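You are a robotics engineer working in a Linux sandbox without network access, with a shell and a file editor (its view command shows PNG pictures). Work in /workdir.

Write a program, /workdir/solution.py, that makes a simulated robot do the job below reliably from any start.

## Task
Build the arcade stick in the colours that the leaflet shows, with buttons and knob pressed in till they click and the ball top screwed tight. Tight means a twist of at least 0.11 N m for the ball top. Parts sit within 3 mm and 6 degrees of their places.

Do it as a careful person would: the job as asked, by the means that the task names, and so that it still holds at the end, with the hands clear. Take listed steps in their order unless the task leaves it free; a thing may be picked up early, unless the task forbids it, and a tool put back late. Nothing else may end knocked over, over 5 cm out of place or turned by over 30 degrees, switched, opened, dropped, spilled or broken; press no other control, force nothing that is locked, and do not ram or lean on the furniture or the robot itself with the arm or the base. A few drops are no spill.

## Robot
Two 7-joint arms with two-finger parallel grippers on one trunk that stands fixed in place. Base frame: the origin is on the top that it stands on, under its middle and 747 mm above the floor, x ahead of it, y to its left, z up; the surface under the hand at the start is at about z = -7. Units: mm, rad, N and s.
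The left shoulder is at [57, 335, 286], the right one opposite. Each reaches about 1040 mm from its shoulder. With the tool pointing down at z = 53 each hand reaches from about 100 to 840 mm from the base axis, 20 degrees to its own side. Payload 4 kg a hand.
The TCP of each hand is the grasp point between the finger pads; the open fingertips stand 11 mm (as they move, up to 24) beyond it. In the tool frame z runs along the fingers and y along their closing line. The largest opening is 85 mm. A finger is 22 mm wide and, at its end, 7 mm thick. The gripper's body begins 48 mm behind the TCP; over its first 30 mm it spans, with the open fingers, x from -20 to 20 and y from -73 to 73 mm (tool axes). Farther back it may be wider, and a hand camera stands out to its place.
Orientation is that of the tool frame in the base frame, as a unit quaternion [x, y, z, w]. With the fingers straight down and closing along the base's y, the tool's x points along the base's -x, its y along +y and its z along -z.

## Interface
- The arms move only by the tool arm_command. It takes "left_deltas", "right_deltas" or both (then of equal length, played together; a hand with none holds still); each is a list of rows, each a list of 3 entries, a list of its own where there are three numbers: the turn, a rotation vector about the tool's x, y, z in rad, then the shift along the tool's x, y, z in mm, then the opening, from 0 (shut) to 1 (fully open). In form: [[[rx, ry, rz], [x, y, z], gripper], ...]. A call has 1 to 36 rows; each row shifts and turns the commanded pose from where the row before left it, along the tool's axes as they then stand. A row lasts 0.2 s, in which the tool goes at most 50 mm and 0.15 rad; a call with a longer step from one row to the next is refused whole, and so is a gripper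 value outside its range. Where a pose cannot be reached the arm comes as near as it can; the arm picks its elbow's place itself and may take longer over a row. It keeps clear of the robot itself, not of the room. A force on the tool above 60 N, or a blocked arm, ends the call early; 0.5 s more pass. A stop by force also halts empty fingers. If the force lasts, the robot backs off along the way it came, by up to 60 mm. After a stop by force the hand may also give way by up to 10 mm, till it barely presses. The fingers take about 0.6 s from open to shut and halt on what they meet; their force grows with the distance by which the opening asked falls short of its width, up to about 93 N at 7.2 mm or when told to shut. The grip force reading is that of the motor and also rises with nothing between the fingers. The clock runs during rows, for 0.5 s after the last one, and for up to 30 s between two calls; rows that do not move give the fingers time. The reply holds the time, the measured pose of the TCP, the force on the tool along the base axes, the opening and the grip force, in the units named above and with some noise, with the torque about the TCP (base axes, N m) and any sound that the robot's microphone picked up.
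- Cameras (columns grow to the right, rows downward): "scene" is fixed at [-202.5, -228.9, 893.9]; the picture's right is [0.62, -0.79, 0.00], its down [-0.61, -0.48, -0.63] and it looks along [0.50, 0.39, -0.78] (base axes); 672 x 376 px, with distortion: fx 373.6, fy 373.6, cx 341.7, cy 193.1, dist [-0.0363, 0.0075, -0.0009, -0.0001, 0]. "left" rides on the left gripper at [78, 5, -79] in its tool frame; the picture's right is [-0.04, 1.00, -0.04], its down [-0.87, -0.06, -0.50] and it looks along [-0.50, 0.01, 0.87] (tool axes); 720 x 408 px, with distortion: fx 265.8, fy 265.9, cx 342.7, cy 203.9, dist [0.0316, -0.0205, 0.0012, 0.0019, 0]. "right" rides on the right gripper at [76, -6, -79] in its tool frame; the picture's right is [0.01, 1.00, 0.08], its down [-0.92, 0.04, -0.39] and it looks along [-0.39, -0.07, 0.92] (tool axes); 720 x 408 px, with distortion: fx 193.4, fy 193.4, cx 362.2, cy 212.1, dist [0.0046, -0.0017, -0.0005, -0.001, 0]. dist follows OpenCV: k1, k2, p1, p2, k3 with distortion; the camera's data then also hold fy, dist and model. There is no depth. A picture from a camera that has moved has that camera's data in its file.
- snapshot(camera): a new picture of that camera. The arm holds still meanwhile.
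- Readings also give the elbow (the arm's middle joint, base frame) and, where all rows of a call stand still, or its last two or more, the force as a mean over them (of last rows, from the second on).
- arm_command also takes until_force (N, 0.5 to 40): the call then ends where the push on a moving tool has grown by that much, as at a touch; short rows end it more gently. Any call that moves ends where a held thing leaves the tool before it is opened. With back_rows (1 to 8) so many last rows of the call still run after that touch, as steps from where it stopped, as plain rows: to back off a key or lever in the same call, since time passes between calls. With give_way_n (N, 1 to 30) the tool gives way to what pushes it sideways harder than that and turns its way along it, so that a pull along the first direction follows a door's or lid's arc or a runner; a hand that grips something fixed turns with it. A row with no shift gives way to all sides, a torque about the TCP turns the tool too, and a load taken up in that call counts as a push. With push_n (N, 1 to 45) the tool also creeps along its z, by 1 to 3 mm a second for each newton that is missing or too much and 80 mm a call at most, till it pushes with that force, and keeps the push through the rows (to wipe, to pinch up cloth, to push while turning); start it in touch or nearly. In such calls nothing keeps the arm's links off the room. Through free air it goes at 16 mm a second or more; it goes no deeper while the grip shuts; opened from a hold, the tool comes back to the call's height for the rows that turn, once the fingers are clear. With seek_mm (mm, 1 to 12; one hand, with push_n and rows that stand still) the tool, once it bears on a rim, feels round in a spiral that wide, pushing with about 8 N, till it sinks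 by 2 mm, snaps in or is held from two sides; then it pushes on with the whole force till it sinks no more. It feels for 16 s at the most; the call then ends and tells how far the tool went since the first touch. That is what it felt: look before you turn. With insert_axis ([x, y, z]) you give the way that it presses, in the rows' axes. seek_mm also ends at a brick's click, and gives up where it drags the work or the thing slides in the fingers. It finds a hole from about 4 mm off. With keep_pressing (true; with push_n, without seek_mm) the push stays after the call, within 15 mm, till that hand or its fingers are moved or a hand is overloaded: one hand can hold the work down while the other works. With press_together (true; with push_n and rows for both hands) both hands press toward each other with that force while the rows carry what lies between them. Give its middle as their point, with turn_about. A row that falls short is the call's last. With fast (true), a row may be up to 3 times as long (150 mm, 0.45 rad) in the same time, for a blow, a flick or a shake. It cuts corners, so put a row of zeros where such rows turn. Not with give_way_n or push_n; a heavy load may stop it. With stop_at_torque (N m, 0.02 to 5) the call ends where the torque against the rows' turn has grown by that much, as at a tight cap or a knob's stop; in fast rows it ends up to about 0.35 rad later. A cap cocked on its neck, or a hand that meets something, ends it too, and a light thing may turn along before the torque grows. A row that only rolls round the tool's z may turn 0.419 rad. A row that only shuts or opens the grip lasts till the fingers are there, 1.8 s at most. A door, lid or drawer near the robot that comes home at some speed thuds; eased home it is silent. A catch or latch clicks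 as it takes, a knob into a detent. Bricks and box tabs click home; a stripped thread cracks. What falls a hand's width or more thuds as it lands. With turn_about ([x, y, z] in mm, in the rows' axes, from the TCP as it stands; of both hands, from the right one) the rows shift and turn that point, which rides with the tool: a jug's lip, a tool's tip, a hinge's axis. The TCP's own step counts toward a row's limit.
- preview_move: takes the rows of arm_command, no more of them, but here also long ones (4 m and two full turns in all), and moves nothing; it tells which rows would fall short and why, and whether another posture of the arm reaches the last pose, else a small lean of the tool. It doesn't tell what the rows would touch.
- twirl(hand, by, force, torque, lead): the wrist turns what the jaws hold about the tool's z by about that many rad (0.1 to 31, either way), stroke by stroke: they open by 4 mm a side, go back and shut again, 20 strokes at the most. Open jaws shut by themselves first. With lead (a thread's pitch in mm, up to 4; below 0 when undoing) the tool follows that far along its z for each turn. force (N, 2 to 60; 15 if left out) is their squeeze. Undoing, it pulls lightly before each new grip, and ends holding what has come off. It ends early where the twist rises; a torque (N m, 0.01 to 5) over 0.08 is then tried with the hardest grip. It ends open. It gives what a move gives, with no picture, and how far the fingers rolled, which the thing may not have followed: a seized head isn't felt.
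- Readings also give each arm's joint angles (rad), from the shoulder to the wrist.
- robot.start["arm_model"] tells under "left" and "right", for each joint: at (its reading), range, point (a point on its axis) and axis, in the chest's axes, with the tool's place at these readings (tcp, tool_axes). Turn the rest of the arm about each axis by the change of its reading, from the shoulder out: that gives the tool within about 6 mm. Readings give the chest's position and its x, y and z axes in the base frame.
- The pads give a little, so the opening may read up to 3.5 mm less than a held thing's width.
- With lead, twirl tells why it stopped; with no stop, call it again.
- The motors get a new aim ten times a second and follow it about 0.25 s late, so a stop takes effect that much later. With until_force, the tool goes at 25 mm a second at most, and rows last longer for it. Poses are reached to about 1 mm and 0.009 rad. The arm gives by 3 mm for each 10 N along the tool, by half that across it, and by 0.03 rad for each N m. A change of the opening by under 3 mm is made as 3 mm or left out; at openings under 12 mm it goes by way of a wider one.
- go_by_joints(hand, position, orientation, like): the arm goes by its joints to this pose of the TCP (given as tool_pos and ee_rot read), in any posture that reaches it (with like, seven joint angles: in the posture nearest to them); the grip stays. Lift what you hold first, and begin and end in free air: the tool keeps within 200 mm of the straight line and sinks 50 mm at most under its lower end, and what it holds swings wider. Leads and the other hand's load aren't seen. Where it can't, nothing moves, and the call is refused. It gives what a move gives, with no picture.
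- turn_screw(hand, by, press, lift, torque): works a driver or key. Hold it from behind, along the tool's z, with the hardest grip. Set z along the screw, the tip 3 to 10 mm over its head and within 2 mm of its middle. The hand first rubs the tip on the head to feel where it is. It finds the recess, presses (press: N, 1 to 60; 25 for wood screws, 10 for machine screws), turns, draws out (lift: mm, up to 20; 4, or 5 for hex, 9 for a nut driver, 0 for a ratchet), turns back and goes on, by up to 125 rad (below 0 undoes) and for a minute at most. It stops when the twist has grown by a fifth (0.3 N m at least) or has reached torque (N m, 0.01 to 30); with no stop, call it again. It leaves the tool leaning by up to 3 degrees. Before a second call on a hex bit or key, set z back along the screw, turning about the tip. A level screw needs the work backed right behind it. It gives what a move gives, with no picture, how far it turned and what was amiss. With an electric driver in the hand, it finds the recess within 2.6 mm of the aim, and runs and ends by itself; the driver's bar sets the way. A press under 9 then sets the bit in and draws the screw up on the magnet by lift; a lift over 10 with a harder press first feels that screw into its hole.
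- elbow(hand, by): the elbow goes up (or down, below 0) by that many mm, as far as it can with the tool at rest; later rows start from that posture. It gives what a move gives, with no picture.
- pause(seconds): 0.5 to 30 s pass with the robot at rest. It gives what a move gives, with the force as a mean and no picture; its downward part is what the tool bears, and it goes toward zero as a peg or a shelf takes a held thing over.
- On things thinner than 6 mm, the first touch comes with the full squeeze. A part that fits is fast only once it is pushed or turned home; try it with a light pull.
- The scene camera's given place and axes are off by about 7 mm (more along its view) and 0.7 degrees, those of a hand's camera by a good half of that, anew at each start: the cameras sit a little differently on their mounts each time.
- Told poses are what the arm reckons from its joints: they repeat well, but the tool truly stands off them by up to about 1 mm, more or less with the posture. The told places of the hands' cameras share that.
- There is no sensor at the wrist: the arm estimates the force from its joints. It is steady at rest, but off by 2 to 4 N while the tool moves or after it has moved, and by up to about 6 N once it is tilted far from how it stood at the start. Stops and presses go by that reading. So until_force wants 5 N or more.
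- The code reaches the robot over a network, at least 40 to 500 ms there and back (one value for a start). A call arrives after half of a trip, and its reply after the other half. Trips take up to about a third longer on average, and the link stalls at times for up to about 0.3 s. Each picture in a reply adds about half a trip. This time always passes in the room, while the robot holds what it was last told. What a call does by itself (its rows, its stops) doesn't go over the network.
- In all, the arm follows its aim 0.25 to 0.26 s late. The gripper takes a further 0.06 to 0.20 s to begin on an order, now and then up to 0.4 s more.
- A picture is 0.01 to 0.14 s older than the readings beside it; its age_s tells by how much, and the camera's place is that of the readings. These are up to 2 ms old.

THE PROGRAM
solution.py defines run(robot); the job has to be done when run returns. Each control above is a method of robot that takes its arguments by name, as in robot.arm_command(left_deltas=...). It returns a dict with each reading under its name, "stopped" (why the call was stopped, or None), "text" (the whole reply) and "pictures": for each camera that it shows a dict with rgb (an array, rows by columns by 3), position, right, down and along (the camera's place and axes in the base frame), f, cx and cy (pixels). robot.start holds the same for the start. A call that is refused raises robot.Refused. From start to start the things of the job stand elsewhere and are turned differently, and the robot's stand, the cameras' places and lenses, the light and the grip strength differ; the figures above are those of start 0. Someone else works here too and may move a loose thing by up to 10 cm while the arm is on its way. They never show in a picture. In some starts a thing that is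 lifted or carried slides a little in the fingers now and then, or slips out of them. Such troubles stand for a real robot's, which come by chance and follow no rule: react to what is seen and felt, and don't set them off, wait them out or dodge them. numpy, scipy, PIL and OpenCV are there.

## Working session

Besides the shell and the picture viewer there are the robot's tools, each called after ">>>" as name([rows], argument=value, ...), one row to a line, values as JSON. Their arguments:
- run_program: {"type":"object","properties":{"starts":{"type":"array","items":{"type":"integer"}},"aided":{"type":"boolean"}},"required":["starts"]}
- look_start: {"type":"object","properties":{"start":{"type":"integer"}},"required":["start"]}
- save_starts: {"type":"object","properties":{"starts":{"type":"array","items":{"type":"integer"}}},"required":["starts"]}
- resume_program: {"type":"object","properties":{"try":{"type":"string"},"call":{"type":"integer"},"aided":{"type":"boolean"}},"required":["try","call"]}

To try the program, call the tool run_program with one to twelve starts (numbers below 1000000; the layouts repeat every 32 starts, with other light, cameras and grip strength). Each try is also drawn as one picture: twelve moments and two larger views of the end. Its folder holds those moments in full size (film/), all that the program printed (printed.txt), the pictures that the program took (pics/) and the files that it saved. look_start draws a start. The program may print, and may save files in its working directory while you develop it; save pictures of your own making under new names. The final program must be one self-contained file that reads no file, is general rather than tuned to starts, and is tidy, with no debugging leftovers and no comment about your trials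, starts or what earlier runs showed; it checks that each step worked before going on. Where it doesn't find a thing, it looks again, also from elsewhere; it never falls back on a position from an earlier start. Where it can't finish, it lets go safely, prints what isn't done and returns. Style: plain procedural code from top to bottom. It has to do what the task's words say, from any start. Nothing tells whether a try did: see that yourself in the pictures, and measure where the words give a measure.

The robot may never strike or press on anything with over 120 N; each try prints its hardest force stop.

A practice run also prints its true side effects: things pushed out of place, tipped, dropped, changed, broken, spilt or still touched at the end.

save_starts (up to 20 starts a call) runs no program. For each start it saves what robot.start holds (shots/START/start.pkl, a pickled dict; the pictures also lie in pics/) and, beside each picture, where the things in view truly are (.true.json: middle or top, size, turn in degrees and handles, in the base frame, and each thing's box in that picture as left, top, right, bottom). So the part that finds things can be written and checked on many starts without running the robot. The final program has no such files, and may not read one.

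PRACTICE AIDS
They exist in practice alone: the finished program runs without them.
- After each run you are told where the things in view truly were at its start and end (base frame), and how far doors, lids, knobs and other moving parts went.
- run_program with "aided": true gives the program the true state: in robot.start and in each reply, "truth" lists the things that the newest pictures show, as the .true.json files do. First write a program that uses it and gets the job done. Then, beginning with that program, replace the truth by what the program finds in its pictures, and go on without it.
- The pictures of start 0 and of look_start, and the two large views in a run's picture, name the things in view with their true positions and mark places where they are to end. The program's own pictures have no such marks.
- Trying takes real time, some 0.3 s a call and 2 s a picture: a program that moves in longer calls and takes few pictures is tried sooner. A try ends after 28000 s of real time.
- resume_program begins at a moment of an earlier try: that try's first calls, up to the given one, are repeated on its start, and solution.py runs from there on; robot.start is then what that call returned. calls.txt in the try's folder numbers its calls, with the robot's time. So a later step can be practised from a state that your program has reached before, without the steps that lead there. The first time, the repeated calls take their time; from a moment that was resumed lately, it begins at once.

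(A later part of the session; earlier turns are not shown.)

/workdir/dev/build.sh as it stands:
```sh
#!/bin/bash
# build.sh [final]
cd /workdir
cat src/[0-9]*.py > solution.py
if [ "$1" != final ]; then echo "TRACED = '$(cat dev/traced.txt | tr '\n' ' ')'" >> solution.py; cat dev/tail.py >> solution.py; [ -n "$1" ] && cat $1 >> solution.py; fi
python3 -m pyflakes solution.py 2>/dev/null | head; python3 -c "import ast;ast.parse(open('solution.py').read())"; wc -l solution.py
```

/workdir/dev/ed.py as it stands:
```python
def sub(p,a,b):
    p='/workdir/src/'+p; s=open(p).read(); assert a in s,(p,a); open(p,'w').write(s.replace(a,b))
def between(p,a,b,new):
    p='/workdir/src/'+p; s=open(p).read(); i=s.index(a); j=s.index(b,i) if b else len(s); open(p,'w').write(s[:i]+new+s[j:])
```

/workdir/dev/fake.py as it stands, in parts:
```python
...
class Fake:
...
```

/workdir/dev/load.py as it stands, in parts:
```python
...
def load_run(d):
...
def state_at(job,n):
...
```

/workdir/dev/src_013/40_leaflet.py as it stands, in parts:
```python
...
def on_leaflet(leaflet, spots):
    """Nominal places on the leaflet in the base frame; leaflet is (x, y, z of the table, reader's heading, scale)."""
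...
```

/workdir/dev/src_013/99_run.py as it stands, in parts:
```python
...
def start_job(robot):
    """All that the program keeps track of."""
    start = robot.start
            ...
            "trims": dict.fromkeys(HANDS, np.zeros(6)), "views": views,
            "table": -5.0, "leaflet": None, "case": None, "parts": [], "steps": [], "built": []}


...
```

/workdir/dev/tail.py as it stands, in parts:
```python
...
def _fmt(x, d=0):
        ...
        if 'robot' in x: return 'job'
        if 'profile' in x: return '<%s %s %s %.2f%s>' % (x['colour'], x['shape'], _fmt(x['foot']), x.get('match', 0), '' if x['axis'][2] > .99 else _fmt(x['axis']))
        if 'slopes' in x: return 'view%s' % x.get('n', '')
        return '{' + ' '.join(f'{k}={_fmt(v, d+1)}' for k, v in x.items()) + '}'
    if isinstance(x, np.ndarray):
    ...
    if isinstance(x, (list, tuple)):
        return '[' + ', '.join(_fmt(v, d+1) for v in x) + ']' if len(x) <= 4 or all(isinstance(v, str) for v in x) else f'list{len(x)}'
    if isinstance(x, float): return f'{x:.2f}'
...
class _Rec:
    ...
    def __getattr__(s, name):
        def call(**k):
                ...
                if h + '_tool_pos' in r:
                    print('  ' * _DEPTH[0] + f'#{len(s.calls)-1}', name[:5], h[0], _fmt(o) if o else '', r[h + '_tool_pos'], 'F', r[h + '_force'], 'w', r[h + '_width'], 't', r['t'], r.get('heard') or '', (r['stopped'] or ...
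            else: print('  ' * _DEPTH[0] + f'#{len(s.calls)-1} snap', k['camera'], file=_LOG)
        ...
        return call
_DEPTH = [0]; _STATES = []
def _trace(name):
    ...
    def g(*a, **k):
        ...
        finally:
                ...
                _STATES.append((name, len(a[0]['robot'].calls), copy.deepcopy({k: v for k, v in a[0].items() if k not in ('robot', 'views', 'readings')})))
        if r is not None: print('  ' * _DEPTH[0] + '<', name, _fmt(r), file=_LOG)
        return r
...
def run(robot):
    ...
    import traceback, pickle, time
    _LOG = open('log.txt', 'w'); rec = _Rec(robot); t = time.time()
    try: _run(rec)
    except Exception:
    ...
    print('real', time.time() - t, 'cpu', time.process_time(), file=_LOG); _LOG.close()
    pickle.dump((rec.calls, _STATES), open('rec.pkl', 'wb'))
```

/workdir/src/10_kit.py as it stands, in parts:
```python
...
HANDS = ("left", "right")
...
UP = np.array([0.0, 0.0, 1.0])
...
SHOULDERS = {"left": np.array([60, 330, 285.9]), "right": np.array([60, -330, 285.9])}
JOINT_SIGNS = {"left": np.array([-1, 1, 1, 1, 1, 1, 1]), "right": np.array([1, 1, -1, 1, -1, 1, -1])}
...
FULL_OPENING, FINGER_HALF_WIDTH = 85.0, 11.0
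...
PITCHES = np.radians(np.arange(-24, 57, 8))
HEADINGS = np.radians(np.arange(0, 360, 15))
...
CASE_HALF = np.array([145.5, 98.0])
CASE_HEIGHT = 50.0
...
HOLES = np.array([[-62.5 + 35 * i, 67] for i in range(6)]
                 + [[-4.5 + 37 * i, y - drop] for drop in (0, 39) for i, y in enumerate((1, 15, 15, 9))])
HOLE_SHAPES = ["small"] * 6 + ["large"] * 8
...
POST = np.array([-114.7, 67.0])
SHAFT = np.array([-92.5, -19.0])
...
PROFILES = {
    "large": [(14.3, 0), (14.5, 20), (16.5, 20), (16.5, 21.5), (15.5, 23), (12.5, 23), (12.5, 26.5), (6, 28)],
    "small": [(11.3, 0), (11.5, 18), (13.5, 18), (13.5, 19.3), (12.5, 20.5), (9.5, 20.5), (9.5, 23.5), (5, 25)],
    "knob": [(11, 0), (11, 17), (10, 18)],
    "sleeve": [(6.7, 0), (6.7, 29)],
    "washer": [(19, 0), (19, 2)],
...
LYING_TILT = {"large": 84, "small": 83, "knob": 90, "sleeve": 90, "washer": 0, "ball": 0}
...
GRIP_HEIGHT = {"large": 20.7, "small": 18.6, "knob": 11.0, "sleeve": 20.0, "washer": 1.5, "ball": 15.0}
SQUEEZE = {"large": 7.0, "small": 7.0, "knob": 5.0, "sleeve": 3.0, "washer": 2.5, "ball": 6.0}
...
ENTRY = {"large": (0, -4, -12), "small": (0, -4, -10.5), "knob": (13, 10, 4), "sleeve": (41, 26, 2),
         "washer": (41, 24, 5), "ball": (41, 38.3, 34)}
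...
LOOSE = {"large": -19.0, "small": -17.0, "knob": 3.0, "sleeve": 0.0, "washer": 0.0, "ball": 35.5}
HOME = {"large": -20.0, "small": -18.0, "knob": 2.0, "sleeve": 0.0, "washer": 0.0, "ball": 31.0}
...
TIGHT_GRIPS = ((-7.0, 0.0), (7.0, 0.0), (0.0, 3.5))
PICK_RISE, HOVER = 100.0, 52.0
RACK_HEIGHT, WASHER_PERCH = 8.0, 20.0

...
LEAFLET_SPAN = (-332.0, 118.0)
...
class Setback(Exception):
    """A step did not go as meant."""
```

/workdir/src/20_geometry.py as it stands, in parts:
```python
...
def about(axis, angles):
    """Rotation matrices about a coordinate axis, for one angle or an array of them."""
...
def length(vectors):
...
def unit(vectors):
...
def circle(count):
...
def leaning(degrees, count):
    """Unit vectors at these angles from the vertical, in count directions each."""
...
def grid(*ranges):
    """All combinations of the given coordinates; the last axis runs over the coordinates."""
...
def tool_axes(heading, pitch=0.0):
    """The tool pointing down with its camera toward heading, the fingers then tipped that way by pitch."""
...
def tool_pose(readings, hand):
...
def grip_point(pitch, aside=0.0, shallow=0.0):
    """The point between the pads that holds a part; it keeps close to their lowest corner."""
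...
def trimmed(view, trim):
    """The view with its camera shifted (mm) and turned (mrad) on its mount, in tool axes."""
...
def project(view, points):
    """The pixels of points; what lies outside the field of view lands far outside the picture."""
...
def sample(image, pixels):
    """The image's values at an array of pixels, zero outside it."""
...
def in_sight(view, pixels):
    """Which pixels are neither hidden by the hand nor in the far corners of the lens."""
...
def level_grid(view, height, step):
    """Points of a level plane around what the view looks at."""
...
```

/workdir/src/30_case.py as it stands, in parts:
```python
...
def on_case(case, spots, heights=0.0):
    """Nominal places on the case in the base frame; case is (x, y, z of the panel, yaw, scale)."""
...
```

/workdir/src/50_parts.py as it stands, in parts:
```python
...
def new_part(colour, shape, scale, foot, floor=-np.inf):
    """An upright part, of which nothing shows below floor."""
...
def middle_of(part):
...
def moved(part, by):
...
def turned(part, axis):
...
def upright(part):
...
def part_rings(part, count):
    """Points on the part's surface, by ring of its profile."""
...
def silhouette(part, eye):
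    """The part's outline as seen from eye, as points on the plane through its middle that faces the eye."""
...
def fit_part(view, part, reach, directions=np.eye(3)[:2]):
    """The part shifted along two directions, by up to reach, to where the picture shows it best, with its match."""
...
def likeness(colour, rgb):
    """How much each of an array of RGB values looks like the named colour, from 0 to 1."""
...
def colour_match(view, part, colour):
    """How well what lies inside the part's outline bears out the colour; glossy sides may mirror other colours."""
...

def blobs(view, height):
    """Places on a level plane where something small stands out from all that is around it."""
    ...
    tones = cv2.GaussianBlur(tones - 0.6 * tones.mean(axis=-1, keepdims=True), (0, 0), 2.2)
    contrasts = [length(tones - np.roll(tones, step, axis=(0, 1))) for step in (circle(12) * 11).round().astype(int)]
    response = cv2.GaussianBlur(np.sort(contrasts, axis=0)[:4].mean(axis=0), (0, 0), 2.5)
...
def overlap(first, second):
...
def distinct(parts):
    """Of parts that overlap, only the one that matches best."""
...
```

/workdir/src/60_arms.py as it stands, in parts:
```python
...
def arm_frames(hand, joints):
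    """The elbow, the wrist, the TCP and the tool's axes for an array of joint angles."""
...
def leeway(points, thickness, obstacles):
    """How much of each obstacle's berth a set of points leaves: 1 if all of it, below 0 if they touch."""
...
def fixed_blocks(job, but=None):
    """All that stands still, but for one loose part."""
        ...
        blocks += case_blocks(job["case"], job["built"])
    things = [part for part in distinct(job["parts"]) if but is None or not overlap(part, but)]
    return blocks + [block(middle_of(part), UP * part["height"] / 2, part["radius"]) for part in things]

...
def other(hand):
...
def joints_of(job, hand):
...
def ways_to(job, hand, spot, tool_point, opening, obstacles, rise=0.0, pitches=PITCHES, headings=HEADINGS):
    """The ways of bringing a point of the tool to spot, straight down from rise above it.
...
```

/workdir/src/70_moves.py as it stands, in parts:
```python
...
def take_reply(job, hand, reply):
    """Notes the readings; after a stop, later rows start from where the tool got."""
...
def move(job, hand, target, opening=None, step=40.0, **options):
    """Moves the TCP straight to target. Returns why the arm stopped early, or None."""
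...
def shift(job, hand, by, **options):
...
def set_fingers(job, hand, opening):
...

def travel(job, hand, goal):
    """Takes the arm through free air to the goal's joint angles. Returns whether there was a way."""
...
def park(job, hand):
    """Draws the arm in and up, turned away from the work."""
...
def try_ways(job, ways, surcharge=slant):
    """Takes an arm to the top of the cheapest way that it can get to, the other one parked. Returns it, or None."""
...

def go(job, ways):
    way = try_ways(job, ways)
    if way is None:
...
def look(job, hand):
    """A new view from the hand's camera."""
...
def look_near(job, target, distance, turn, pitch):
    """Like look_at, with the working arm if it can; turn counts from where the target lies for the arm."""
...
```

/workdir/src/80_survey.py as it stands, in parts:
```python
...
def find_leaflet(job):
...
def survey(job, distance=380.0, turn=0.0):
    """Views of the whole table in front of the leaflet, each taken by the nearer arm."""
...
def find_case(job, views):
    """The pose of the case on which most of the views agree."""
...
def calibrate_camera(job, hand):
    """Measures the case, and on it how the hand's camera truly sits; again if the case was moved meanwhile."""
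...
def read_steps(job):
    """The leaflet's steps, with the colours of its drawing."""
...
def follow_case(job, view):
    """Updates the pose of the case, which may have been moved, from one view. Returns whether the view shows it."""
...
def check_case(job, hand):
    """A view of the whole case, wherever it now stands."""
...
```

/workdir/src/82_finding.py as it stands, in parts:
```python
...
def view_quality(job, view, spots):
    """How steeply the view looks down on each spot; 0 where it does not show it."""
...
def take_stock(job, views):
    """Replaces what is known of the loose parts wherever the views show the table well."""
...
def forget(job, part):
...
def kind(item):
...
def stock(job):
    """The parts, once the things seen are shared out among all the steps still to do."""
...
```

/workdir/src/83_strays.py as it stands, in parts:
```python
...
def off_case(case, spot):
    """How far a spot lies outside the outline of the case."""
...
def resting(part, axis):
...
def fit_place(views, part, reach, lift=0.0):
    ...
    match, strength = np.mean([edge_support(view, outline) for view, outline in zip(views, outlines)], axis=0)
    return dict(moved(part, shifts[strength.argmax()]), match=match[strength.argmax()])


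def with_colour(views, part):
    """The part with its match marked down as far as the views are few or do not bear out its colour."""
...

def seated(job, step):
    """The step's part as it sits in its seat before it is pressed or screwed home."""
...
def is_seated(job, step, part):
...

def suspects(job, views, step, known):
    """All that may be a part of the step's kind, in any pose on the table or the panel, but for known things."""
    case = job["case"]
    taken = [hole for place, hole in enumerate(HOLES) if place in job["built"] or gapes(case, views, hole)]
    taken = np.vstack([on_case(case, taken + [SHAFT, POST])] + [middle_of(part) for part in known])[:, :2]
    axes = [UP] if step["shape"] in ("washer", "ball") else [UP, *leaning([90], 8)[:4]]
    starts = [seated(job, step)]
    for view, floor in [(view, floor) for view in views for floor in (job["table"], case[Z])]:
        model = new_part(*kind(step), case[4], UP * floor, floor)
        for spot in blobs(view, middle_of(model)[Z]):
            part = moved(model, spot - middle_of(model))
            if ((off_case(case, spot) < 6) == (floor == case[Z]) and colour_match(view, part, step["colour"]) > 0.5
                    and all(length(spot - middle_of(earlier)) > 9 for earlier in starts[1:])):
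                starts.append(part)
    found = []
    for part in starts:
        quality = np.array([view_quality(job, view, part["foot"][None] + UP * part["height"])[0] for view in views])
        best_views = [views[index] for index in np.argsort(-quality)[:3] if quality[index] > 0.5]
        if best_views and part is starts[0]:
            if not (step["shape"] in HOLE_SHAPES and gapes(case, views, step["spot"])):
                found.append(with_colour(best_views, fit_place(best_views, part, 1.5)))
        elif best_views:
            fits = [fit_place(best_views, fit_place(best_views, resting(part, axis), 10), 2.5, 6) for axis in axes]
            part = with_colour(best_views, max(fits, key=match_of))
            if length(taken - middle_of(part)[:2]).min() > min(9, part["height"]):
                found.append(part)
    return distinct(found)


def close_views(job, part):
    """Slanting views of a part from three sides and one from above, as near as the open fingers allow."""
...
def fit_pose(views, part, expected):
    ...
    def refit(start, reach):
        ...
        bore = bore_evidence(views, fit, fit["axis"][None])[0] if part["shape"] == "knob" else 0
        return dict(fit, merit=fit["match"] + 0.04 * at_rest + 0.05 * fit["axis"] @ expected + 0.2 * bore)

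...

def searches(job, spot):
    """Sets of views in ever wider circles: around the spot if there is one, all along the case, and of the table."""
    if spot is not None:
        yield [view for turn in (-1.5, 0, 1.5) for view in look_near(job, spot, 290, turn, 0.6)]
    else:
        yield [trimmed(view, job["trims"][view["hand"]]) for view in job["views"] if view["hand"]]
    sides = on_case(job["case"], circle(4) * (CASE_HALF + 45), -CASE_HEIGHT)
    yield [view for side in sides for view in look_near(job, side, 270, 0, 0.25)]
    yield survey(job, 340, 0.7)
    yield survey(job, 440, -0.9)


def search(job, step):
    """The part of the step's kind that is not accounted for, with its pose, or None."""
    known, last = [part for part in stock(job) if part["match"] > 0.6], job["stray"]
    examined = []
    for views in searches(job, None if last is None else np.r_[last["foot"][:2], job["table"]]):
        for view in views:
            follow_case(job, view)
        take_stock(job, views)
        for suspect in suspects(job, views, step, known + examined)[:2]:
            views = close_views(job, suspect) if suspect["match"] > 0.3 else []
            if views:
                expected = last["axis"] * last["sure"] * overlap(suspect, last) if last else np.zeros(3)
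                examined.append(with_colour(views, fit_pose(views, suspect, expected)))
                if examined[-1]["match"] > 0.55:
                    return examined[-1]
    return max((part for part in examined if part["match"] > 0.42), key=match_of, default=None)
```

View /workdir/dev/a.png

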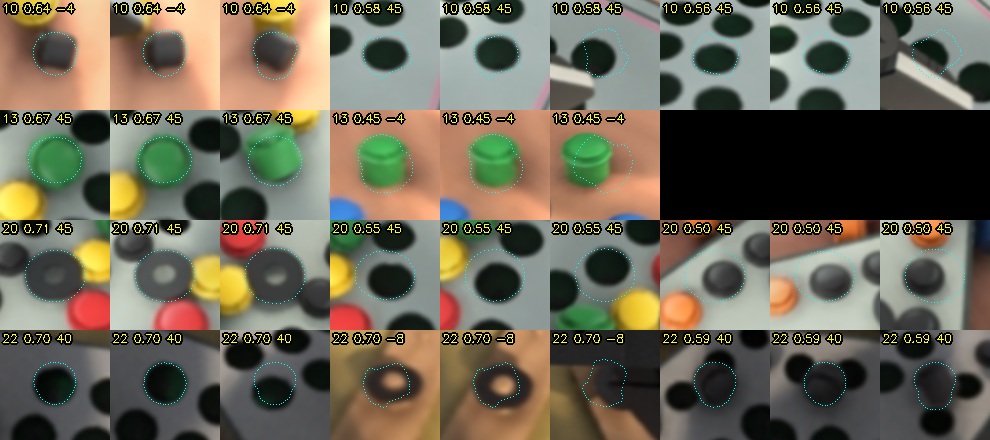

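```bash
cd /workdir && cat > dev/e.py <<'E'
exec(open('/workdir/dev/ed.py').read())
between('50_parts.py','def blobs','    contrasts =','''def blobs(view, height, colour=None):
    """Places on a level plane where something small stands out from all around it, in any way or by one colour."""
    plane = level_grid(view, height, 2.5)
    pixels = project(view, plane)
    rgb = sample(view["rgb"], pixels)
    tones = np.log(rgb + 25) if colour is None else likeness(colour, rgb).reshape(rgb.shape[:2] + (1,)) * np.ones(3)
    tones = cv2.GaussianBlur(tones - 0.6 * tones.mean(axis=-1, keepdims=True), (0, 0), 2.2)
''')
sub('83_strays.py','match=match[strength.argmax()])','match=match[strength.argmax()], strength=strength.max())')
between('83_strays.py','def with_colour','def seated','''def sharpness(view, part):
    """How much stronger than any edge just inside or outside it the edge under the part's outline is, up to 1."""
    outline = silhouette(part, view["eye"])
    points = outline + unit(outline - outline.mean(axis=0)) * np.array([0, -4, -2.5, 2.5, 4])[:, None, None]
    slopes = np.sqrt(sample(view["slopes"], project(view, points)) @ [1, 0, 1] + 1e-3)
    return (slopes[0] / slopes.max(axis=0)).mean()


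def judged(views, part):
    """The part with its match marked down as far as the views are few or do not bear out its colour and size."""
    borne_out = np.mean([colour_match(view, part, part["colour"]) * sharpness(view, part) for view in views])
    return dict(part, match=part["match"] * borne_out - 0.1 / len(views) ** 2)


def gapes(case, views, hole):
    """Whether one of the views looks through the hole into the case, which is far darker than a black button."""
    for view in views:
        inside, around = project(view, on_case(case, hole + np.multiply.outer([6, 18.5], circle(12)), 1))
        if in_sight(view, around).all():
            inside, around = (sample(view["rgb"], pixels).max(axis=-1) for pixels in (inside, around))
            if inside.mean() < 0.21 * np.percentile(around, 70):
                return True
    return False


''')
between('83_strays.py','def suspects','def close_views','''def suspects(job, views, step, known):
    """All that may be a part of the step's kind in its seat or in any pose elsewhere, but for known things."""
    def best_views(part):
        quality = np.array([view_quality(job, view, part["foot"][None] + UP * part["height"])[0] for view in views])
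        return [views[index] for index in np.argsort(-quality)[:3] if quality[index] > 0.5]

    case, starts, found = job["case"], [], []
    for view, floor in [(view, floor) for view in views for floor in (job["table"], case[Z])]:
        model = new_part(*kind(step), case[4], UP * floor, floor)
        for spot in np.vstack([blobs(view, middle_of(model)[Z], colour) for colour in (None, step["colour"])]):
            part = moved(model, spot - middle_of(model))
            if ((off_case(case, spot) < 6) == (floor == case[Z]) and colour_match(view, part, step["colour"]) > 0.5
                    and all(length(part["foot"] - earlier["foot"]) > 9 for earlier in starts)):
                starts.append(part)
    taken = [hole for place, hole in enumerate(HOLES) if place in job["built"] or gapes(case, views, hole)]
    taken = np.vstack([on_case(case, taken + [SHAFT, POST])] + [middle_of(part) for part in known])[:, :2]
    axes = [UP, *leaning([90], 8)[:4]] if LYING_TILT[step["shape"]] else [UP]
    for start, shown in [(start, best_views(start)) for start in starts]:
        if shown:
            fits = [fit_place(shown, fit_place(shown, resting(start, axis), 10), 2.5, 6) for axis in axes]
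            part = judged(shown, max(fits, key=lambda fit: fit["strength"]))
            if length(taken - middle_of(part)[:2]).min() > min(10, part["height"]):
                found.append(part)
    shown = best_views(seated(job, step))
    if shown and not (step["shape"] in HOLE_SHAPES and gapes(case, views, step["spot"])):
        found.append(judged(shown, fit_place(shown, seated(job, step), 1.5)))
    return distinct(found)


''')
sub('83_strays.py','merit=fit["match"] + 0.04 * at_rest + 0.05 * fit["axis"] @ expected + 0.2 * bore)','merit=fit["strength"] * (1 + 0.03 * at_rest + 0.04 * fit["axis"] @ expected + 0.2 * bore))')
sub('83_strays.py','with_colour(views, fit_pose','judged(views, fit_pose')
E
python3 dev/e.py; python3 dev/t.py
cat > src/84_planning.py <<'E'
# ---------------------------------------------------------------- picking up and setting down

def on_its_head(part):
    return part["axis"][Z] < -0.35


def grip_spot(part):
    height = part["scale"] * GRIP_HEIGHT[part["shape"]]
    return part["foot"] + part["axis"] * (part["height"] - height if on_its_head(part) else height)


def blocks_around_seat(job, step, but=None):
    """The obstacles other than the step's own post or shaft."""
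    seat = on_case(job["case"], step["spot"])
    return [each for each in fixed_blocks(job, but) if length((each["middle"] - seat)[:2]) > 1]


def ways_to_pick(job, hand, part, grips):
    """The ways of gripping a part across its axis or, if it lies, from end to end."""
    azimuth = np.arctan2(part["axis"][Y], part["axis"][X])
    holds_on = [(grip_spot(part), 2 * part["radius"], azimuth + np.array([0, np.pi]))]
    if abs(part["axis"][Z]) > 0.97 or part["shape"] == "ball":
        holds_on.append((grip_spot(part), 2 * part["radius"], HEADINGS + job["case"][3]))
    elif abs(part["axis"][Z]) < 0.3:
        holds_on.append((middle_of(part), part["height"], azimuth + np.radians([75, 90, 105, -75, -90, -105])))
    ways, blocks = [], fixed_blocks(job, but=part)
    for (spot, width, headings), grip in [(hold, grip) for hold in holds_on for grip in grips]:
        for way in ways_to(job, hand, spot, lambda pitch: grip_point(pitch, *grip), width + 12, blocks, PICK_RISE,
                           headings=headings):
            ways.append(dict(way, part=part, spot=spot, width=width, shallow=grip[1], cost=way["cost"] + any(grip)))
    return ways


def ways_to_place(job, hand, part, step, **choices):
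    """The ways of putting the part into the step's seat; the camera should be over the panel rather than beside it."""
    case, led = job["case"], ENTRY[part["shape"]][1] - 2
    spot = on_case(case, step["spot"], led + GRIP_HEIGHT[part["shape"]])
    blocks = blocks_around_seat(job, step, part)
    ways = ways_to(job, hand, spot, grip_point, 2 * part["radius"] + 8, blocks, HOVER - led, **choices)
    inward = (on_case(case, HOLES.mean(axis=0)) - spot) * [1, 1, 0]
    return [dict(way, cost=way["cost"] + (length(inward) - inward @ about(Z, way["heading"])[:, X]) / 120)
            for way in ways]


def ways_to_transfer(job, step, parts, grips):
    """The ways of taking one of the upright parts such that the same grip can put it in."""
    ways = []
    for hand in HANDS:
        placings = sorted(ways_to_place(job, hand, parts[0], step), key=lambda way: -way["cost"])
        place_costs = {way["pitch"]: way["cost"] for way in placings}
        ways += [dict(way, cost=way["cost"] + place_costs[way["pitch"]]) for part in parts if upright(part)
                 for way in ways_to_pick(job, hand, part, grips) if way["pitch"] in place_costs]
    return ways


def tilt_cost(axis_in_hand, pitches):
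    """The cost of the least tilt with which a held part can be set down at one of these pitches."""
    return 10 * np.arccos(np.clip((tool_axes(0.0, pitches) @ axis_in_hand)[..., Z].max(), -1, 1))


def in_hand(job, hand):
    """The held part where it now is."""
    tcp, axes = tool_pose(job["readings"], hand)
    held = job["held"][hand]
    return dict(held, foot=tcp + axes @ held["foot"], axis=axes @ held["axis"])


def holds(job, hand):
    return job["readings"][hand + "_width"] > job["opening"][hand] + 0.8


def pick(job, way):
    """From the top of the way, takes a close look at its part, grips it and lifts it."""
    hand, part = way["hand"], way["part"]
    forget(job, part)
    job["last seen"] = dict(part, axis=np.zeros(3))
    seen = fit_part(look(job, hand), part, 7)
    if seen["match"] < 0.45:
        raise Setback("the part is not where it was")
    target = way["spot"] + way["offset"] + seen["foot"] - part["foot"]
    if not move(job, hand, target + UP * 30, opening=way["width"] + 12):
        shift(job, hand, target - UP * way["shallow"] - tool_pose(job["readings"], hand)[0], until_force=8)
    if tool_pose(job["readings"], hand)[0][Z] > target[Z] + 2.5:
        raise Setback("the fingers met something beside the part")
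    stem = min(2 * part["profile"][1, 0], way["width"]) if part["shape"] in HOLE_SHAPES else way["width"]
    set_fingers(job, hand, (stem if on_its_head(part) else way["width"]) - SQUEEZE[part["shape"]])
    width = job["readings"][hand + "_width"] + 0.5
    if not holds(job, hand) or width > way["width"] + (2.2 if upright(part) else 5):
        raise Setback("the fingers did not close on the part")
    if upright(part) and abs(width - stem) + 1.5 < abs(width - way["width"]):
        seen = turned(seen, -UP)
    tcp, axes = tool_pose(job["readings"], hand)
    middle = (middle_of(seen) - tcp) @ axes * [1, 0, 1]
    job["held"][hand] = turned(dict(moved(seen, middle - middle_of(seen)), floor=-np.inf), seen["axis"] @ axes)
    if shift(job, hand, UP * PICK_RISE, step=25) or not holds(job, hand):
        raise Setback("the part did not come up")


def let_go(job, hand, rise):
    job["last seen"], job["held"][hand] = in_hand(job, hand), None
    set_fingers(job, hand, job["readings"][hand + "_width"] + 7.5)
    shift(job, hand, UP * rise, step=20)


def bare_spots(job, hand):
    """The most open spots of the table between the robot and the leaflet."""
    leaflet = job["leaflet"]
    ends = on_leaflet(leaflet, np.array([[LEAFLET_SPAN[0] - 150, 0], [LEAFLET_SPAN[1] + 150, 0]]))
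    corners = np.vstack([ends, *SHOULDERS.values(), *job["berths"]])[:, :2].astype(np.float32)
    hull = cv2.convexHull(corners)
    spots = grid(*(np.arange(low, high, 20) for low, high in zip(corners.min(axis=0), corners.max(axis=0))),
                 [job["table"]]).reshape(-1, 3)
    spots = spots[[cv2.pointPolygonTest(hull, (float(x), float(y)), True) > 10 for x, y, _ in spots]]
    blocks = [dict(each, berth=130) for each in fixed_blocks(job) if each["middle"][Z] > job["table"] - 400]
    room = leeway(spots[:, None] + UP * 10, 0, blocks).min(axis=1)
    clutter = np.full(len(spots), 30.0)
    around = np.multiply.outer(np.arange(4, 46, 3), circle(24) @ np.eye(2, 3)).reshape(-1, 3)
    for view in job["views"]:
        slopes = np.sqrt(sample(view["slopes"], project(view, spots[:, None] + around)) @ [1, 0, 1])
        clutter = np.where(view_quality(job, view, spots + UP * 5) > 0.6,
                           np.minimum(clutter, np.percentile(slopes, 96, axis=1)), clutter)
    merit = room - clutter / 25 - abs(length((spots - SHOULDERS[hand])[:, :2]) - 450) / 700
    chosen = []
    for spot in spots[np.argsort(-merit)]:
        if len(chosen) < 6 and all(length(spot - earlier) > 70 for earlier in chosen):
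            chosen.append(spot)
    return chosen


def set_down(job, hand):
    """Puts the held part on a bare spot of the table, as nearly upright as the hand can."""
    held, ways, blocks = job["held"][hand], [], fixed_blocks(job)

    def base(pitches):
        downward = -tool_axes(0.0, pitches)[:, Z]
        depth = ((part_rings(held, 32).reshape(-1, 3) - middle_of(held)) @ downward.T).max(axis=0)
        return middle_of(held) + downward * depth[:, None]

    for rank, spot in enumerate(bare_spots(job, hand)):
        ways += [dict(way, spot=spot, cost=way["cost"] + 0.4 * rank) for way in
                 ways_to(job, hand, spot + UP * 3, base, 2 * held["radius"] + 8, blocks, PICK_RISE)]
    way = go(job, ways, lambda way: tilt_cost(held["axis"], way["pitch"]))
    if not move(job, hand, way["spot"] + way["offset"] + UP * 8, until_force=8):
        shift(job, hand, -UP * 9, step=1.5, until_force=5)
    let_go(job, hand, PICK_RISE)


# ---------------------------------------------------------------- fitting the parts

def come_over_seat(job, step, find_ways):
    """Takes a hand to the top of a way to the seat, following the case if it is moved. Returns the way and a view."""
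    for _ in range(4):
        way, seat = go(job, find_ways()), on_case(job["case"], step["spot"])
        view = look(job, way["hand"])
        if not follow_case(job, view):
            check_case(job, way["hand"])
            go(job, [way])
        if length(on_case(job["case"], step["spot"]) - seat) < 8:
            return way, view
    raise Setback("the hand could not be brought over the seat")


def insert(job, hand, step):
    """Lowers the held part into its seat, feeling for it if it meets the rim. Returns whether it went in."""
    meet, led, free = (on_case(job["case"], step["spot"], height) for height in ENTRY[step["shape"]])

    def foot():
        return in_hand(job, hand)["foot"]

    if shift(job, hand, meet + UP * 5 - foot(), until_force=8):
        return False
    shift(job, hand, free - foot(), step=2, until_force=9)
    if foot()[Z] > led[Z] and holds(job, hand):
        shift(job, hand, np.zeros(3), push_n=8, seek_mm=3, insert_axis=(-UP @ job["aim"][hand][1]).tolist())
    return foot()[Z] < led[Z] and holds(job, hand)


def put_in(job, hand, step, pitch):
    """Carries the held part over its seat, sees how it sits in the fingers, and leaves it in the seat."""
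    for _ in range(3):
        _, view = come_over_seat(job, step, lambda: ways_to_place(job, hand, in_hand(job, hand), step, pitches=[pitch]))
        part = in_hand(job, hand)
        seen = fit_part(view, part, 4)
        if seen["match"] > 0.5:
            job["held"][hand] = moved(job["held"][hand], 0.7 * (seen["foot"] - part["foot"]) @ view["tool"][1])
        if insert(job, hand, step):
            return let_go(job, hand, 55)
        if not holds(job, hand) or shift(job, hand, UP * HOVER):
            break
    raise Setback("the part did not go into its seat")


def press_home(job, step):
    """Presses on the part with the shut fingertips, harder and harder, until it clicks."""
    def top():
        return on_case(job["case"], step["spot"], HOME[step["shape"]] + PROFILES[step["shape"]][-1][1])

    way, _ = come_over_seat(job, step, lambda: [way for hand in HANDS for way in ways_to(
        job, hand, top() + UP * 3, touch_point, 0, blocks_around_seat(job, step), rise=45)])
    hand, target = way["hand"], top() + way["offset"]
    move(job, hand, target + UP * 16, opening=0, step=8)
    move(job, hand, target - UP * 20, step=2, until_force=30)
    while "snap" not in job["heard"] and job["readings"][hand + "_force"][Z] < 50:
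        if tool_pose(job["readings"], hand)[0][Z] < target[Z] - 7 or job["aim"][hand][0][Z] < target[Z] - 25:
            break
        if shift(job, hand, -UP * 1.5):
            break
    move(job, hand, target + UP * 20)
    move(job, hand, target + UP * 60, opening=FULL_OPENING)
    if "snap" not in job["heard"]:
        raise Setback("the part did not click")


def check_seated(job, step):
    """Looks at the seat from two sides to see that the part is in it."""
    views = [view for turn in (-0.9, 0.9) for view in look_near(job, middle_of(seated(job, step)), 200, turn, -0.35)]
    views = [view for view in views if follow_case(job, view)]
    if not views or judged(views, fit_place(views, seated(job, step), 2.5, 2))["match"] < 0.35:
        raise Setback("the part is not in its seat")


def twists_tight(job, hand):
    """Turns the ball on a little with the hardest grip. Returns whether it bore a twist well over tight."""
    roll(job, hand, -(joints_of(job, hand) * JOINT_SIGNS[hand])[6])
    set_fingers(job, hand, 0)
    twists = [0.0]
    while len(twists) < 12 and min(twists[-2:]) < PROOF_TWIST:
        roll(job, hand, 0.025)
        twists.append(job["readings"][hand + "_wrist_torque"][Z])
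    set_fingers(job, hand, 52)
    return min(twists[-2:]) >= PROOF_TWIST


def screw_tight(job, step):
    """Runs the ball top down its thread and tightens it."""
    def middle():
        return on_case(job["case"], SHAFT, LOOSE["ball"] + GRIP_HEIGHT["ball"])

    way, _ = come_over_seat(job, step, lambda: [way for hand in HANDS for way in ways_to(
        job, hand, middle(), grip_point, 50, blocks_around_seat(job, step), rise=45, pitches=[0.0])])
    hand, tight = way["hand"], False
    if move(job, hand, middle() + way["offset"], opening=50, until_force=8):
        raise Setback("the fingers did not get around the ball")
    for _ in range(7):
        reply = job["robot"].twirl(hand=hand, by=20, force=20, torque=0.08, lead=1.0)
        stopped = take_reply(job, hand, reply)
        job["aim"][hand], job["opening"][hand] = tool_pose(reply, hand), min(reply[hand + "_width"], FULL_OPENING)
        tight = stopped and twists_tight(job, hand)
        if tight:
            break
    shift(job, hand, UP * 70)
    if not tight:
        raise Setback("the ball did not come tight")


E
cat > dev/e.py <<'E'
exec(open('/workdir/dev/ed.py').read())
sub('10_kit.py','RACK_HEIGHT,','PROOF_TWIST = 0.3\nRACK_HEIGHT,')
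sub('70_moves.py','def travel','''def roll(job, hand, angle):
    """Turns the tool about its own z."""
    position, axes = job["aim"][hand]
    job["aim"][hand] = (position, axes @ about(Z, angle))
    count = int(abs(angle) / 0.25) + 1
    row = [[0, 0, float(angle) / count], [0, 0, 0], job["opening"][hand] / FULL_OPENING]
    take_reply(job, hand, job["robot"].arm_command(**{hand + "_deltas": [row] * count}))


def travel''')
sub('70_moves.py','''def go(job, ways):
    way = try_ways(job, ways)''','''def go(job, ways, surcharge=slant):
    way = try_ways(job, ways, surcharge)''')
between('83_strays.py','def searches',None,'''def searches(job, spot):
    """Sets of views in ever wider circles: around the spot if there is one, all along the case, and of the table."""
    if spot is None:
        yield job["views"]
    else:
        yield [view for turn in (-1.5, 0, 1.5) for view in look_near(job, spot, 290, turn, 0.6)]
    sides = on_case(job["case"], circle(4) * (CASE_HALF + 45), -CASE_HEIGHT)
    yield [view for side in sides for view in look_near(job, side, 270, 0, 0.25)]
    yield survey(job, 340, 0.7)
    yield survey(job, 440, -0.9)


def search(job, step):
    """The part of the step's kind that is not accounted for, with its pose, or None."""
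    known, last, examined = [part for part in stock(job) if part["match"] > 0.6], job["last seen"], []
    for views in searches(job, None if last is None else np.r_[last["foot"][:2], job["table"]]):
        if views is not job["views"]:
            for view in views:
                follow_case(job, view)
            take_stock(job, views)
            job["views"] = job["views"][-16:] + views
        for suspect in suspects(job, views, step, known + examined)[:2]:
            close = close_views(job, suspect) if suspect["match"] > 0.2 else []
            if close:
                expected = last["axis"] if last and overlap(suspect, last) else np.zeros(3)
                examined.append(judged(close, fit_pose(close, suspect, expected)))
                if examined[-1]["match"] > 0.5:
                    return examined[-1]
    return max((part for part in examined if part["match"] > 0.35), key=match_of, default=None)


''')
between('99_run.py','            "table": -5.0',None,'''            "table": -5.0, "leaflet": None, "case": None, "parts": [], "berths": [], "last seen": None,
            "steps": [], "built": []}


def prepare(job):
    """Finds the leaflet, the case and the parts, and reads the steps."""
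    find_leaflet(job)
    job["views"] += survey(job)
    job["case"] = find_case(job, job["views"])
    for hand in (job["working"], other(job["working"])):
        calibrate_camera(job, hand)
    job["steps"] = read_steps(job)
    job["views"] = [trimmed(view, job["trims"][view["hand"]]) for view in job["views"] if view["hand"]]
    take_stock(job, job["views"])
    job["berths"] = [part["foot"] for part in stock(job) if part["match"] > 0.6]


def back_off(job):
    """After a setback, takes the working hand up, and puts down on the table what it still holds."""
    hand = job["working"]
    if job["held"][hand] and not holds(job, hand):
        job["last seen"], job["held"][hand] = dict(in_hand(job, hand), axis=np.zeros(3)), None
    if not job["held"][hand]:
        set_fingers(job, hand, min(job["readings"][hand + "_width"] + 12, FULL_OPENING))
    shift(job, hand, UP * max(job["table"] + 170 - job["aim"][hand][0][Z], 0), step=20)
    if job["held"][hand]:
        set_down(job, hand)
    set_fingers(job, hand, FULL_OPENING)


def bring(job, step, parts):
    """Puts one of the parts into the seat, or else where it can be gripped for that. Returns whether it is in."""
    grips = ((0.0, 0.0), *TIGHT_GRIPS)
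    direct = (try_ways(job, ways_to_transfer(job, step, parts, grips[:1]))
              or try_ways(job, ways_to_transfer(job, step, parts, grips[1:])))
    way = direct or go(job, [way for hand in HANDS for part in parts for way in ways_to_pick(job, hand, part, grips)],
                       lambda way: tilt_cost(way["part"]["axis"] @ way["axes"], PITCHES))
    pick(job, way)
    if direct and upright(in_hand(job, way["hand"])):
        put_in(job, way["hand"], step, way["pitch"])
        return True
    return False


def do_step(job, step):
    """Fits the step's part, whatever befalls it on the way."""
    def in_stock():
        return [part for part in stock(job) if kind(part) == kind(step)]

    job["last seen"], job["heard"], parts, misses = None, "", in_stock(), 0
    for attempt in range(12):
        try:
            if attempt:
                back_off(job)
            if attempt or not parts:
                stray = search(job, step)
                parts = [stray] if stray else in_stock()
                misses += not parts
            if misses > 1:
                break
            if parts and (is_seated(job, step, parts[0]) or bring(job, step, parts)):
                if step["shape"] in ("small", "large", "knob"):
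                    press_home(job, step)
                else:
                    check_seated(job, step)
                if step["shape"] == "ball":
                    screw_tight(job, step)
                job["built"].append(step["place"])
                return
        except Setback as setback:
            print(f"{name_of(step)}: {setback}")
    raise Setback(f"the {name_of(step)} could not be fitted")


def name_of(step):
    name = f"{step['colour']} {step['shape']}"
    return f"{name} button for hole {step['place'] + 1}" if step["shape"] in HOLE_SHAPES else name


def run(robot):
    job = start_job(robot)
    try:
        prepare(job)
        for step in job["steps"]:
            do_step(job, step)
    except (Setback, robot.Refused) as setback:
        print("Stopped:", setback)
    try:
        if job["working"]:
            back_off(job)
            park(job, job["working"])
    except (Setback, robot.Refused) as setback:
        print("Stopped:", setback)
    undone = [name_of(step) for step in job["steps"] if step["place"] not in job["built"]]
    print("Not done: " + (", ".join(undone) or "everything") if undone or not job["steps"] else "The stick is built.")
''')
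E
python3 dev/e.py
echo "survey find_case feel_panel calibrate_camera calibrate read_colours park do_step pick put_in insert press_home screw_tight back_off check_case follow_case take_stock search suspects close_views fit_pose set_down check_seated twists_tight bring" > dev/traced.txt
cat > dev/exp_drop.py <<'E'
_put_in = put_in; _do_step = do_step; _DROPPED = set(); _judged = judged; _search = search
DROP_AT = globals().get('DROP_AT', (1, 3, 5, 'knob', 7, 9, 12, 'sleeve', 'washer', 'ball'))
def put_in(job, hand, step, pitch):
    if step['place'] in DROP_AT and step['place'] not in _DROPPED:
        _DROPPED.add(step['place']); rng = np.random.default_rng(int(abs(job['case'][0]) * 1000) + len(_DROPPED))
        ways = ways_to_place(job, hand, in_hand(job, hand), step, pitches=[pitch])
        if ways:
            goal = min(ways, key=lambda w: w['cost'])['joints']; f = min(rng.uniform(0.1, 1.1), 1)
            travel(job, hand, joints_of(job, hand) * (1 - f) + goal * f)
            d = unit((arm_frames(hand, goal)[2] - job['aim'][hand][0]) * [1, 1, 0]) * 24 * (f < .9)
            o = job['opening'][hand]; shift(job, hand, d, opening=job['readings'][hand + '_width'] + 4, step=12.1); set_fingers(job, hand, o)
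            raise Setback('FORCED DROP')
    return _put_in(job, hand, step, pitch)
def do_step(job, step):
    try: _do_step(job, step)
    except Setback as e:
        print('FAILED', e); job['built'].append(step['place']); back_off(job)
_print = print
def print(*a, **k):
    if 'FORCED' not in str(a) or k: _print(*a, **k)
E
python3 - <<'E'
s=open('/workdir/dev/tail.py').read()
s=s.replace("'' if x['axis'][2] > .99 else _fmt(x['axis']))","'' if x['axis'][2] > .9999 else ' tilt %d az %d' % (np.degrees(np.arccos(np.clip(x['axis'][2], -1, 1))), np.degrees(np.arctan2(x['axis'][1], x['axis'][0]))))")
s=s.replace("else f'list{len(x)}'","else f'list{len(x)}' + (_fmt(x[:3]) if isinstance(x[0], dict) and 'profile' in x[0] else '')")
s=s.replace("for k, v in x.items()) + '}'","for k, v in x.items() if k not in ('axes', 'offset', 'joints', 'spot')) + '}'")
s=s.replace("        if r is not None: print(","        if name == 'fit_pose': _POSES.append((_REC[0].calls.__len__(), len(a[0]), a[1], a[2], r)); print('  ' * _DEPTH[0] + 'JUDGED %.2f' % judged(a[0], r)['match'], file=_LOG)\n        if r is not None: print(")
s=s.replace("_STATES = []","_STATES = []; _POSES = []; _REC = []").replace("t = time.time()\n","t = time.time(); _REC.append(rec)\n")
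s=s.replace("    pickle.dump((rec.calls","    pickle.dump(_POSES, open('poses.pkl', 'wb'))\n    pickle.dump((rec.calls")
s=s.replace("'w', r[h + '_width'],","'w', r[h + '_width'], 'T', r[h + '_wrist_torque'][2],")
open('/workdir/dev/tail.py','w').write(s)
E
dev/build.sh dev/exp_drop.py; du -sh runs; df -h /workdir | tail -1
```

```text
0 grey knob 0 7s 0.61 0.26 0.16
3 green large 1 2s 0.64
10 black small 1 6s 0.51* 0.35 0.35h
11 orange small 0 9s 0.36 0.34 0.24
12 grey knob 0 10s 0.44 0.25 0.20
13 green large 1 2s 0.52h 0.31
14 blue large 1 2s 0.34* 0.03
19 black sleeve 1 7s 0.59* 0.31 0.31
20 black washer 1 3s 0.66* 0.44 0.37h
21 black small 1 12s 0.43* 0.39 0.24
22 black small 1 14s 0.51* 0.48 0.47
23 grey knob 0 7s 0.34 0.32 0.26
31 black small 1 11s 0.87* 0.69 0.47
37 red large 1 10s 0.73* 0.34 0.33
1703 solution.py
2.8G	runs
/dev/vda        252G  4.4G   77G   6% /
```

```bash
cd /workdir && cat > dev/e.py <<'E'
exec(open('/workdir/dev/ed.py').read())
sub('60_arms.py','''    things = [part for part in distinct(job["parts"]) if but is None or not overlap(part, but)]
''','''    things = distinct(job["parts"]) + ([job["last seen"]] if job["last seen"] else [])
    things = [part for part in things if but is None or not overlap(part, but)]
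''')
sub('84_planning.py','''own post or shaft."""''','''own post, shaft or part."""''')
sub('84_planning.py','- seat)[:2]) > 1]','- seat)[:2]) > 10]')
sub('84_planning.py','''            break
    raise Setback("the part did not go into its seat")''','''            break
    if step["shape"] in ("knob", "ball"):
        job["held"][hand] = turned(job["held"][hand], -job["held"][hand]["axis"])
    raise Setback("the part did not go into its seat")''')
sub('84_planning.py','''and leaves it in the seat."""''','''and leaves it in the seat.

    A knob or ball that will not go on is taken to have its bore elsewhere, so that it is set down on another side.
    """''')
sub('83_strays.py','''            close = close_views(job, suspect) if suspect["match"] > 0.2 else []
''','''            job["last seen"] = suspect
            close = close_views(job, suspect) if suspect["match"] > 0.2 else []
''')
sub('83_strays.py','''    return max((part for part in examined''','''    job["last seen"] = last
    return max((part for part in examined''')
E
python3 dev/e.py; dev/build.sh dev/exp_drop.py; cat > dev/t.py <<'E'
exec(open('/workdir/dev/load.py').read())
exec(open('/workdir/dev/fake.py').read())
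J=load_run('013_start100'); j=state_at(J,[s for s in J['states'] if s[0]=='take_stock'][0][1]-1)
r=Fake(4); r.r=j['readings']; j.update({'robot':r,'last seen':None,'views':[v for v in J['views'][:22] if v['hand']]}); j['berths']=[p['foot'] for p in stock(j)]
def arm_command(**k):
    h='left' if 'left_deltas' in k else 'right'; r.r=dict(r.r,stopped=None,**{h+'_tool_pos':j['aim'][h][0],h+'_width':max(j['opening'][h],33.5)}); return r.r
r.arm_command=arm_command
step=j['steps'][7]; p=[p for p in stock(j) if kind(p)==kind(step)][0]; p=resting(dict(p,floor=j['table']),leaning([84],5)[2])
t=time.time(); V=close_views(j,p); print(len(V),time.time()-t,[ (v['tool'][0]+v['tool'][1]@j['eyes'][v['hand']]-middle_of(p)).round() for v in V])
t=time.time(); fit_pose(j['views'][3:7],p,UP); print('pose',time.time()-t)
for sh in ('ball','knob','washer','sleeve'): fit_pose(j['views'][3:5],new_part(COLOURS[sh][0],sh,1,p['foot']),UP)
fit_part=lambda v,p,r:dict(p,match=1)
t=time.time(); print(bring(j,step,[p]),time.time()-t); print(bare_spots(j,j['working'])); t=time.time(); set_down(j,j['working']); print(j['last seen']['axis'],j['last seen']['foot'],time.time()-t)
E
python3 dev/t.py
```

```text
1711 solution.py
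4 1.0987176895141602 [array([127.,  -2.,  89.]), array([-19.,  78., 133.]), array([-82., -79., 106.]), array([  3.,   1., 156.])]
pose 1.62076735496521
False 0.9279873371124268
[array([380.  , 264.61,  -1.53]), array([320.  , 224.61,  -1.53]), array([ 480.  , -395.39,   -1.53]), array([80.  , 84.61, -1.53]), array([180.  , 244.61,  -1.53]), array([420.  , 324.61,  -1.53])]
[0.29 0.51 0.81] [375.74 257.24   6.17] 1.587118148803711
```

```bash
cd /workdir && ls && wc -l src/*.py && cat dev/build.sh && cat dev/exp_drop.py
```

```text
dev
pics
runs
shots
solution.py
src
start0
   78 src/10_kit.py
  174 src/20_geometry.py
  109 src/30_case.py
   84 src/40_leaflet.py
  125 src/50_parts.py
  200 src/60_arms.py
  109 src/70_moves.py
  133 src/80_survey.py
   73 src/82_finding.py
  177 src/83_strays.py
  260 src/84_planning.py
  106 src/99_run.py
 1628 total
#!/bin/bash
# build.sh [final]
cd /workdir
cat src/[0-9]*.py > solution.py
if [ "$1" != final ]; then echo "TRACED = '$(cat dev/traced.txt | tr '\n' ' ')'" >> solution.py; cat dev/tail.py >> solution.py; [ -n "$1" ] && cat $1 >> solution.py; fi
python3 -m pyflakes solution.py 2>/dev/null | head; python3 -c "import ast;ast.parse(open('solution.py').read())"; wc -l solution.py
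_put_in = put_in; _do_step = do_step; _DROPPED = set(); _judged = judged; _search = search
DROP_AT = globals().get('DROP_AT', (1, 3, 5, 'knob', 7, 9, 12, 'sleeve', 'washer', 'ball'))
def put_in(job, hand, step, pitch):
    if step['place'] in DROP_AT and step['place'] not in _DROPPED:
        _DROPPED.add(step['place']); rng = np.random.default_rng(int(abs(job['case'][0]) * 1000) + len(_DROPPED))
        ways = ways_to_place(job, hand, in_hand(job, hand), step, pitches=[pitch])
        if ways:
            goal = min(ways, key=lambda w: w['cost'])['joints']; f = min(rng.uniform(0.1, 1.1), 1)
            travel(job, hand, joints_of(job, hand) * (1 - f) + goal * f)
            d = unit((arm_frames(hand, goal)[2] - job['aim'][hand][0]) * [1, 1, 0]) * 24 * (f < .9)
            o = job['opening'][hand]; shift(job, hand, d, opening=job['readings'][hand + '_width'] + 4, step=12.1); set_fingers(job, hand, o)
            raise Setback('FORCED DROP')
    return _put_in(job, hand, step, pitch)
def do_step(job, step):
    try: _do_step(job, step)
    except Setback as e:
        print('FAILED', e); job['built'].append(step['place']); back_off(job)
_print = print
def print(*a, **k):
    if 'FORCED' not in str(a) or k: _print(*a, **k)
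```

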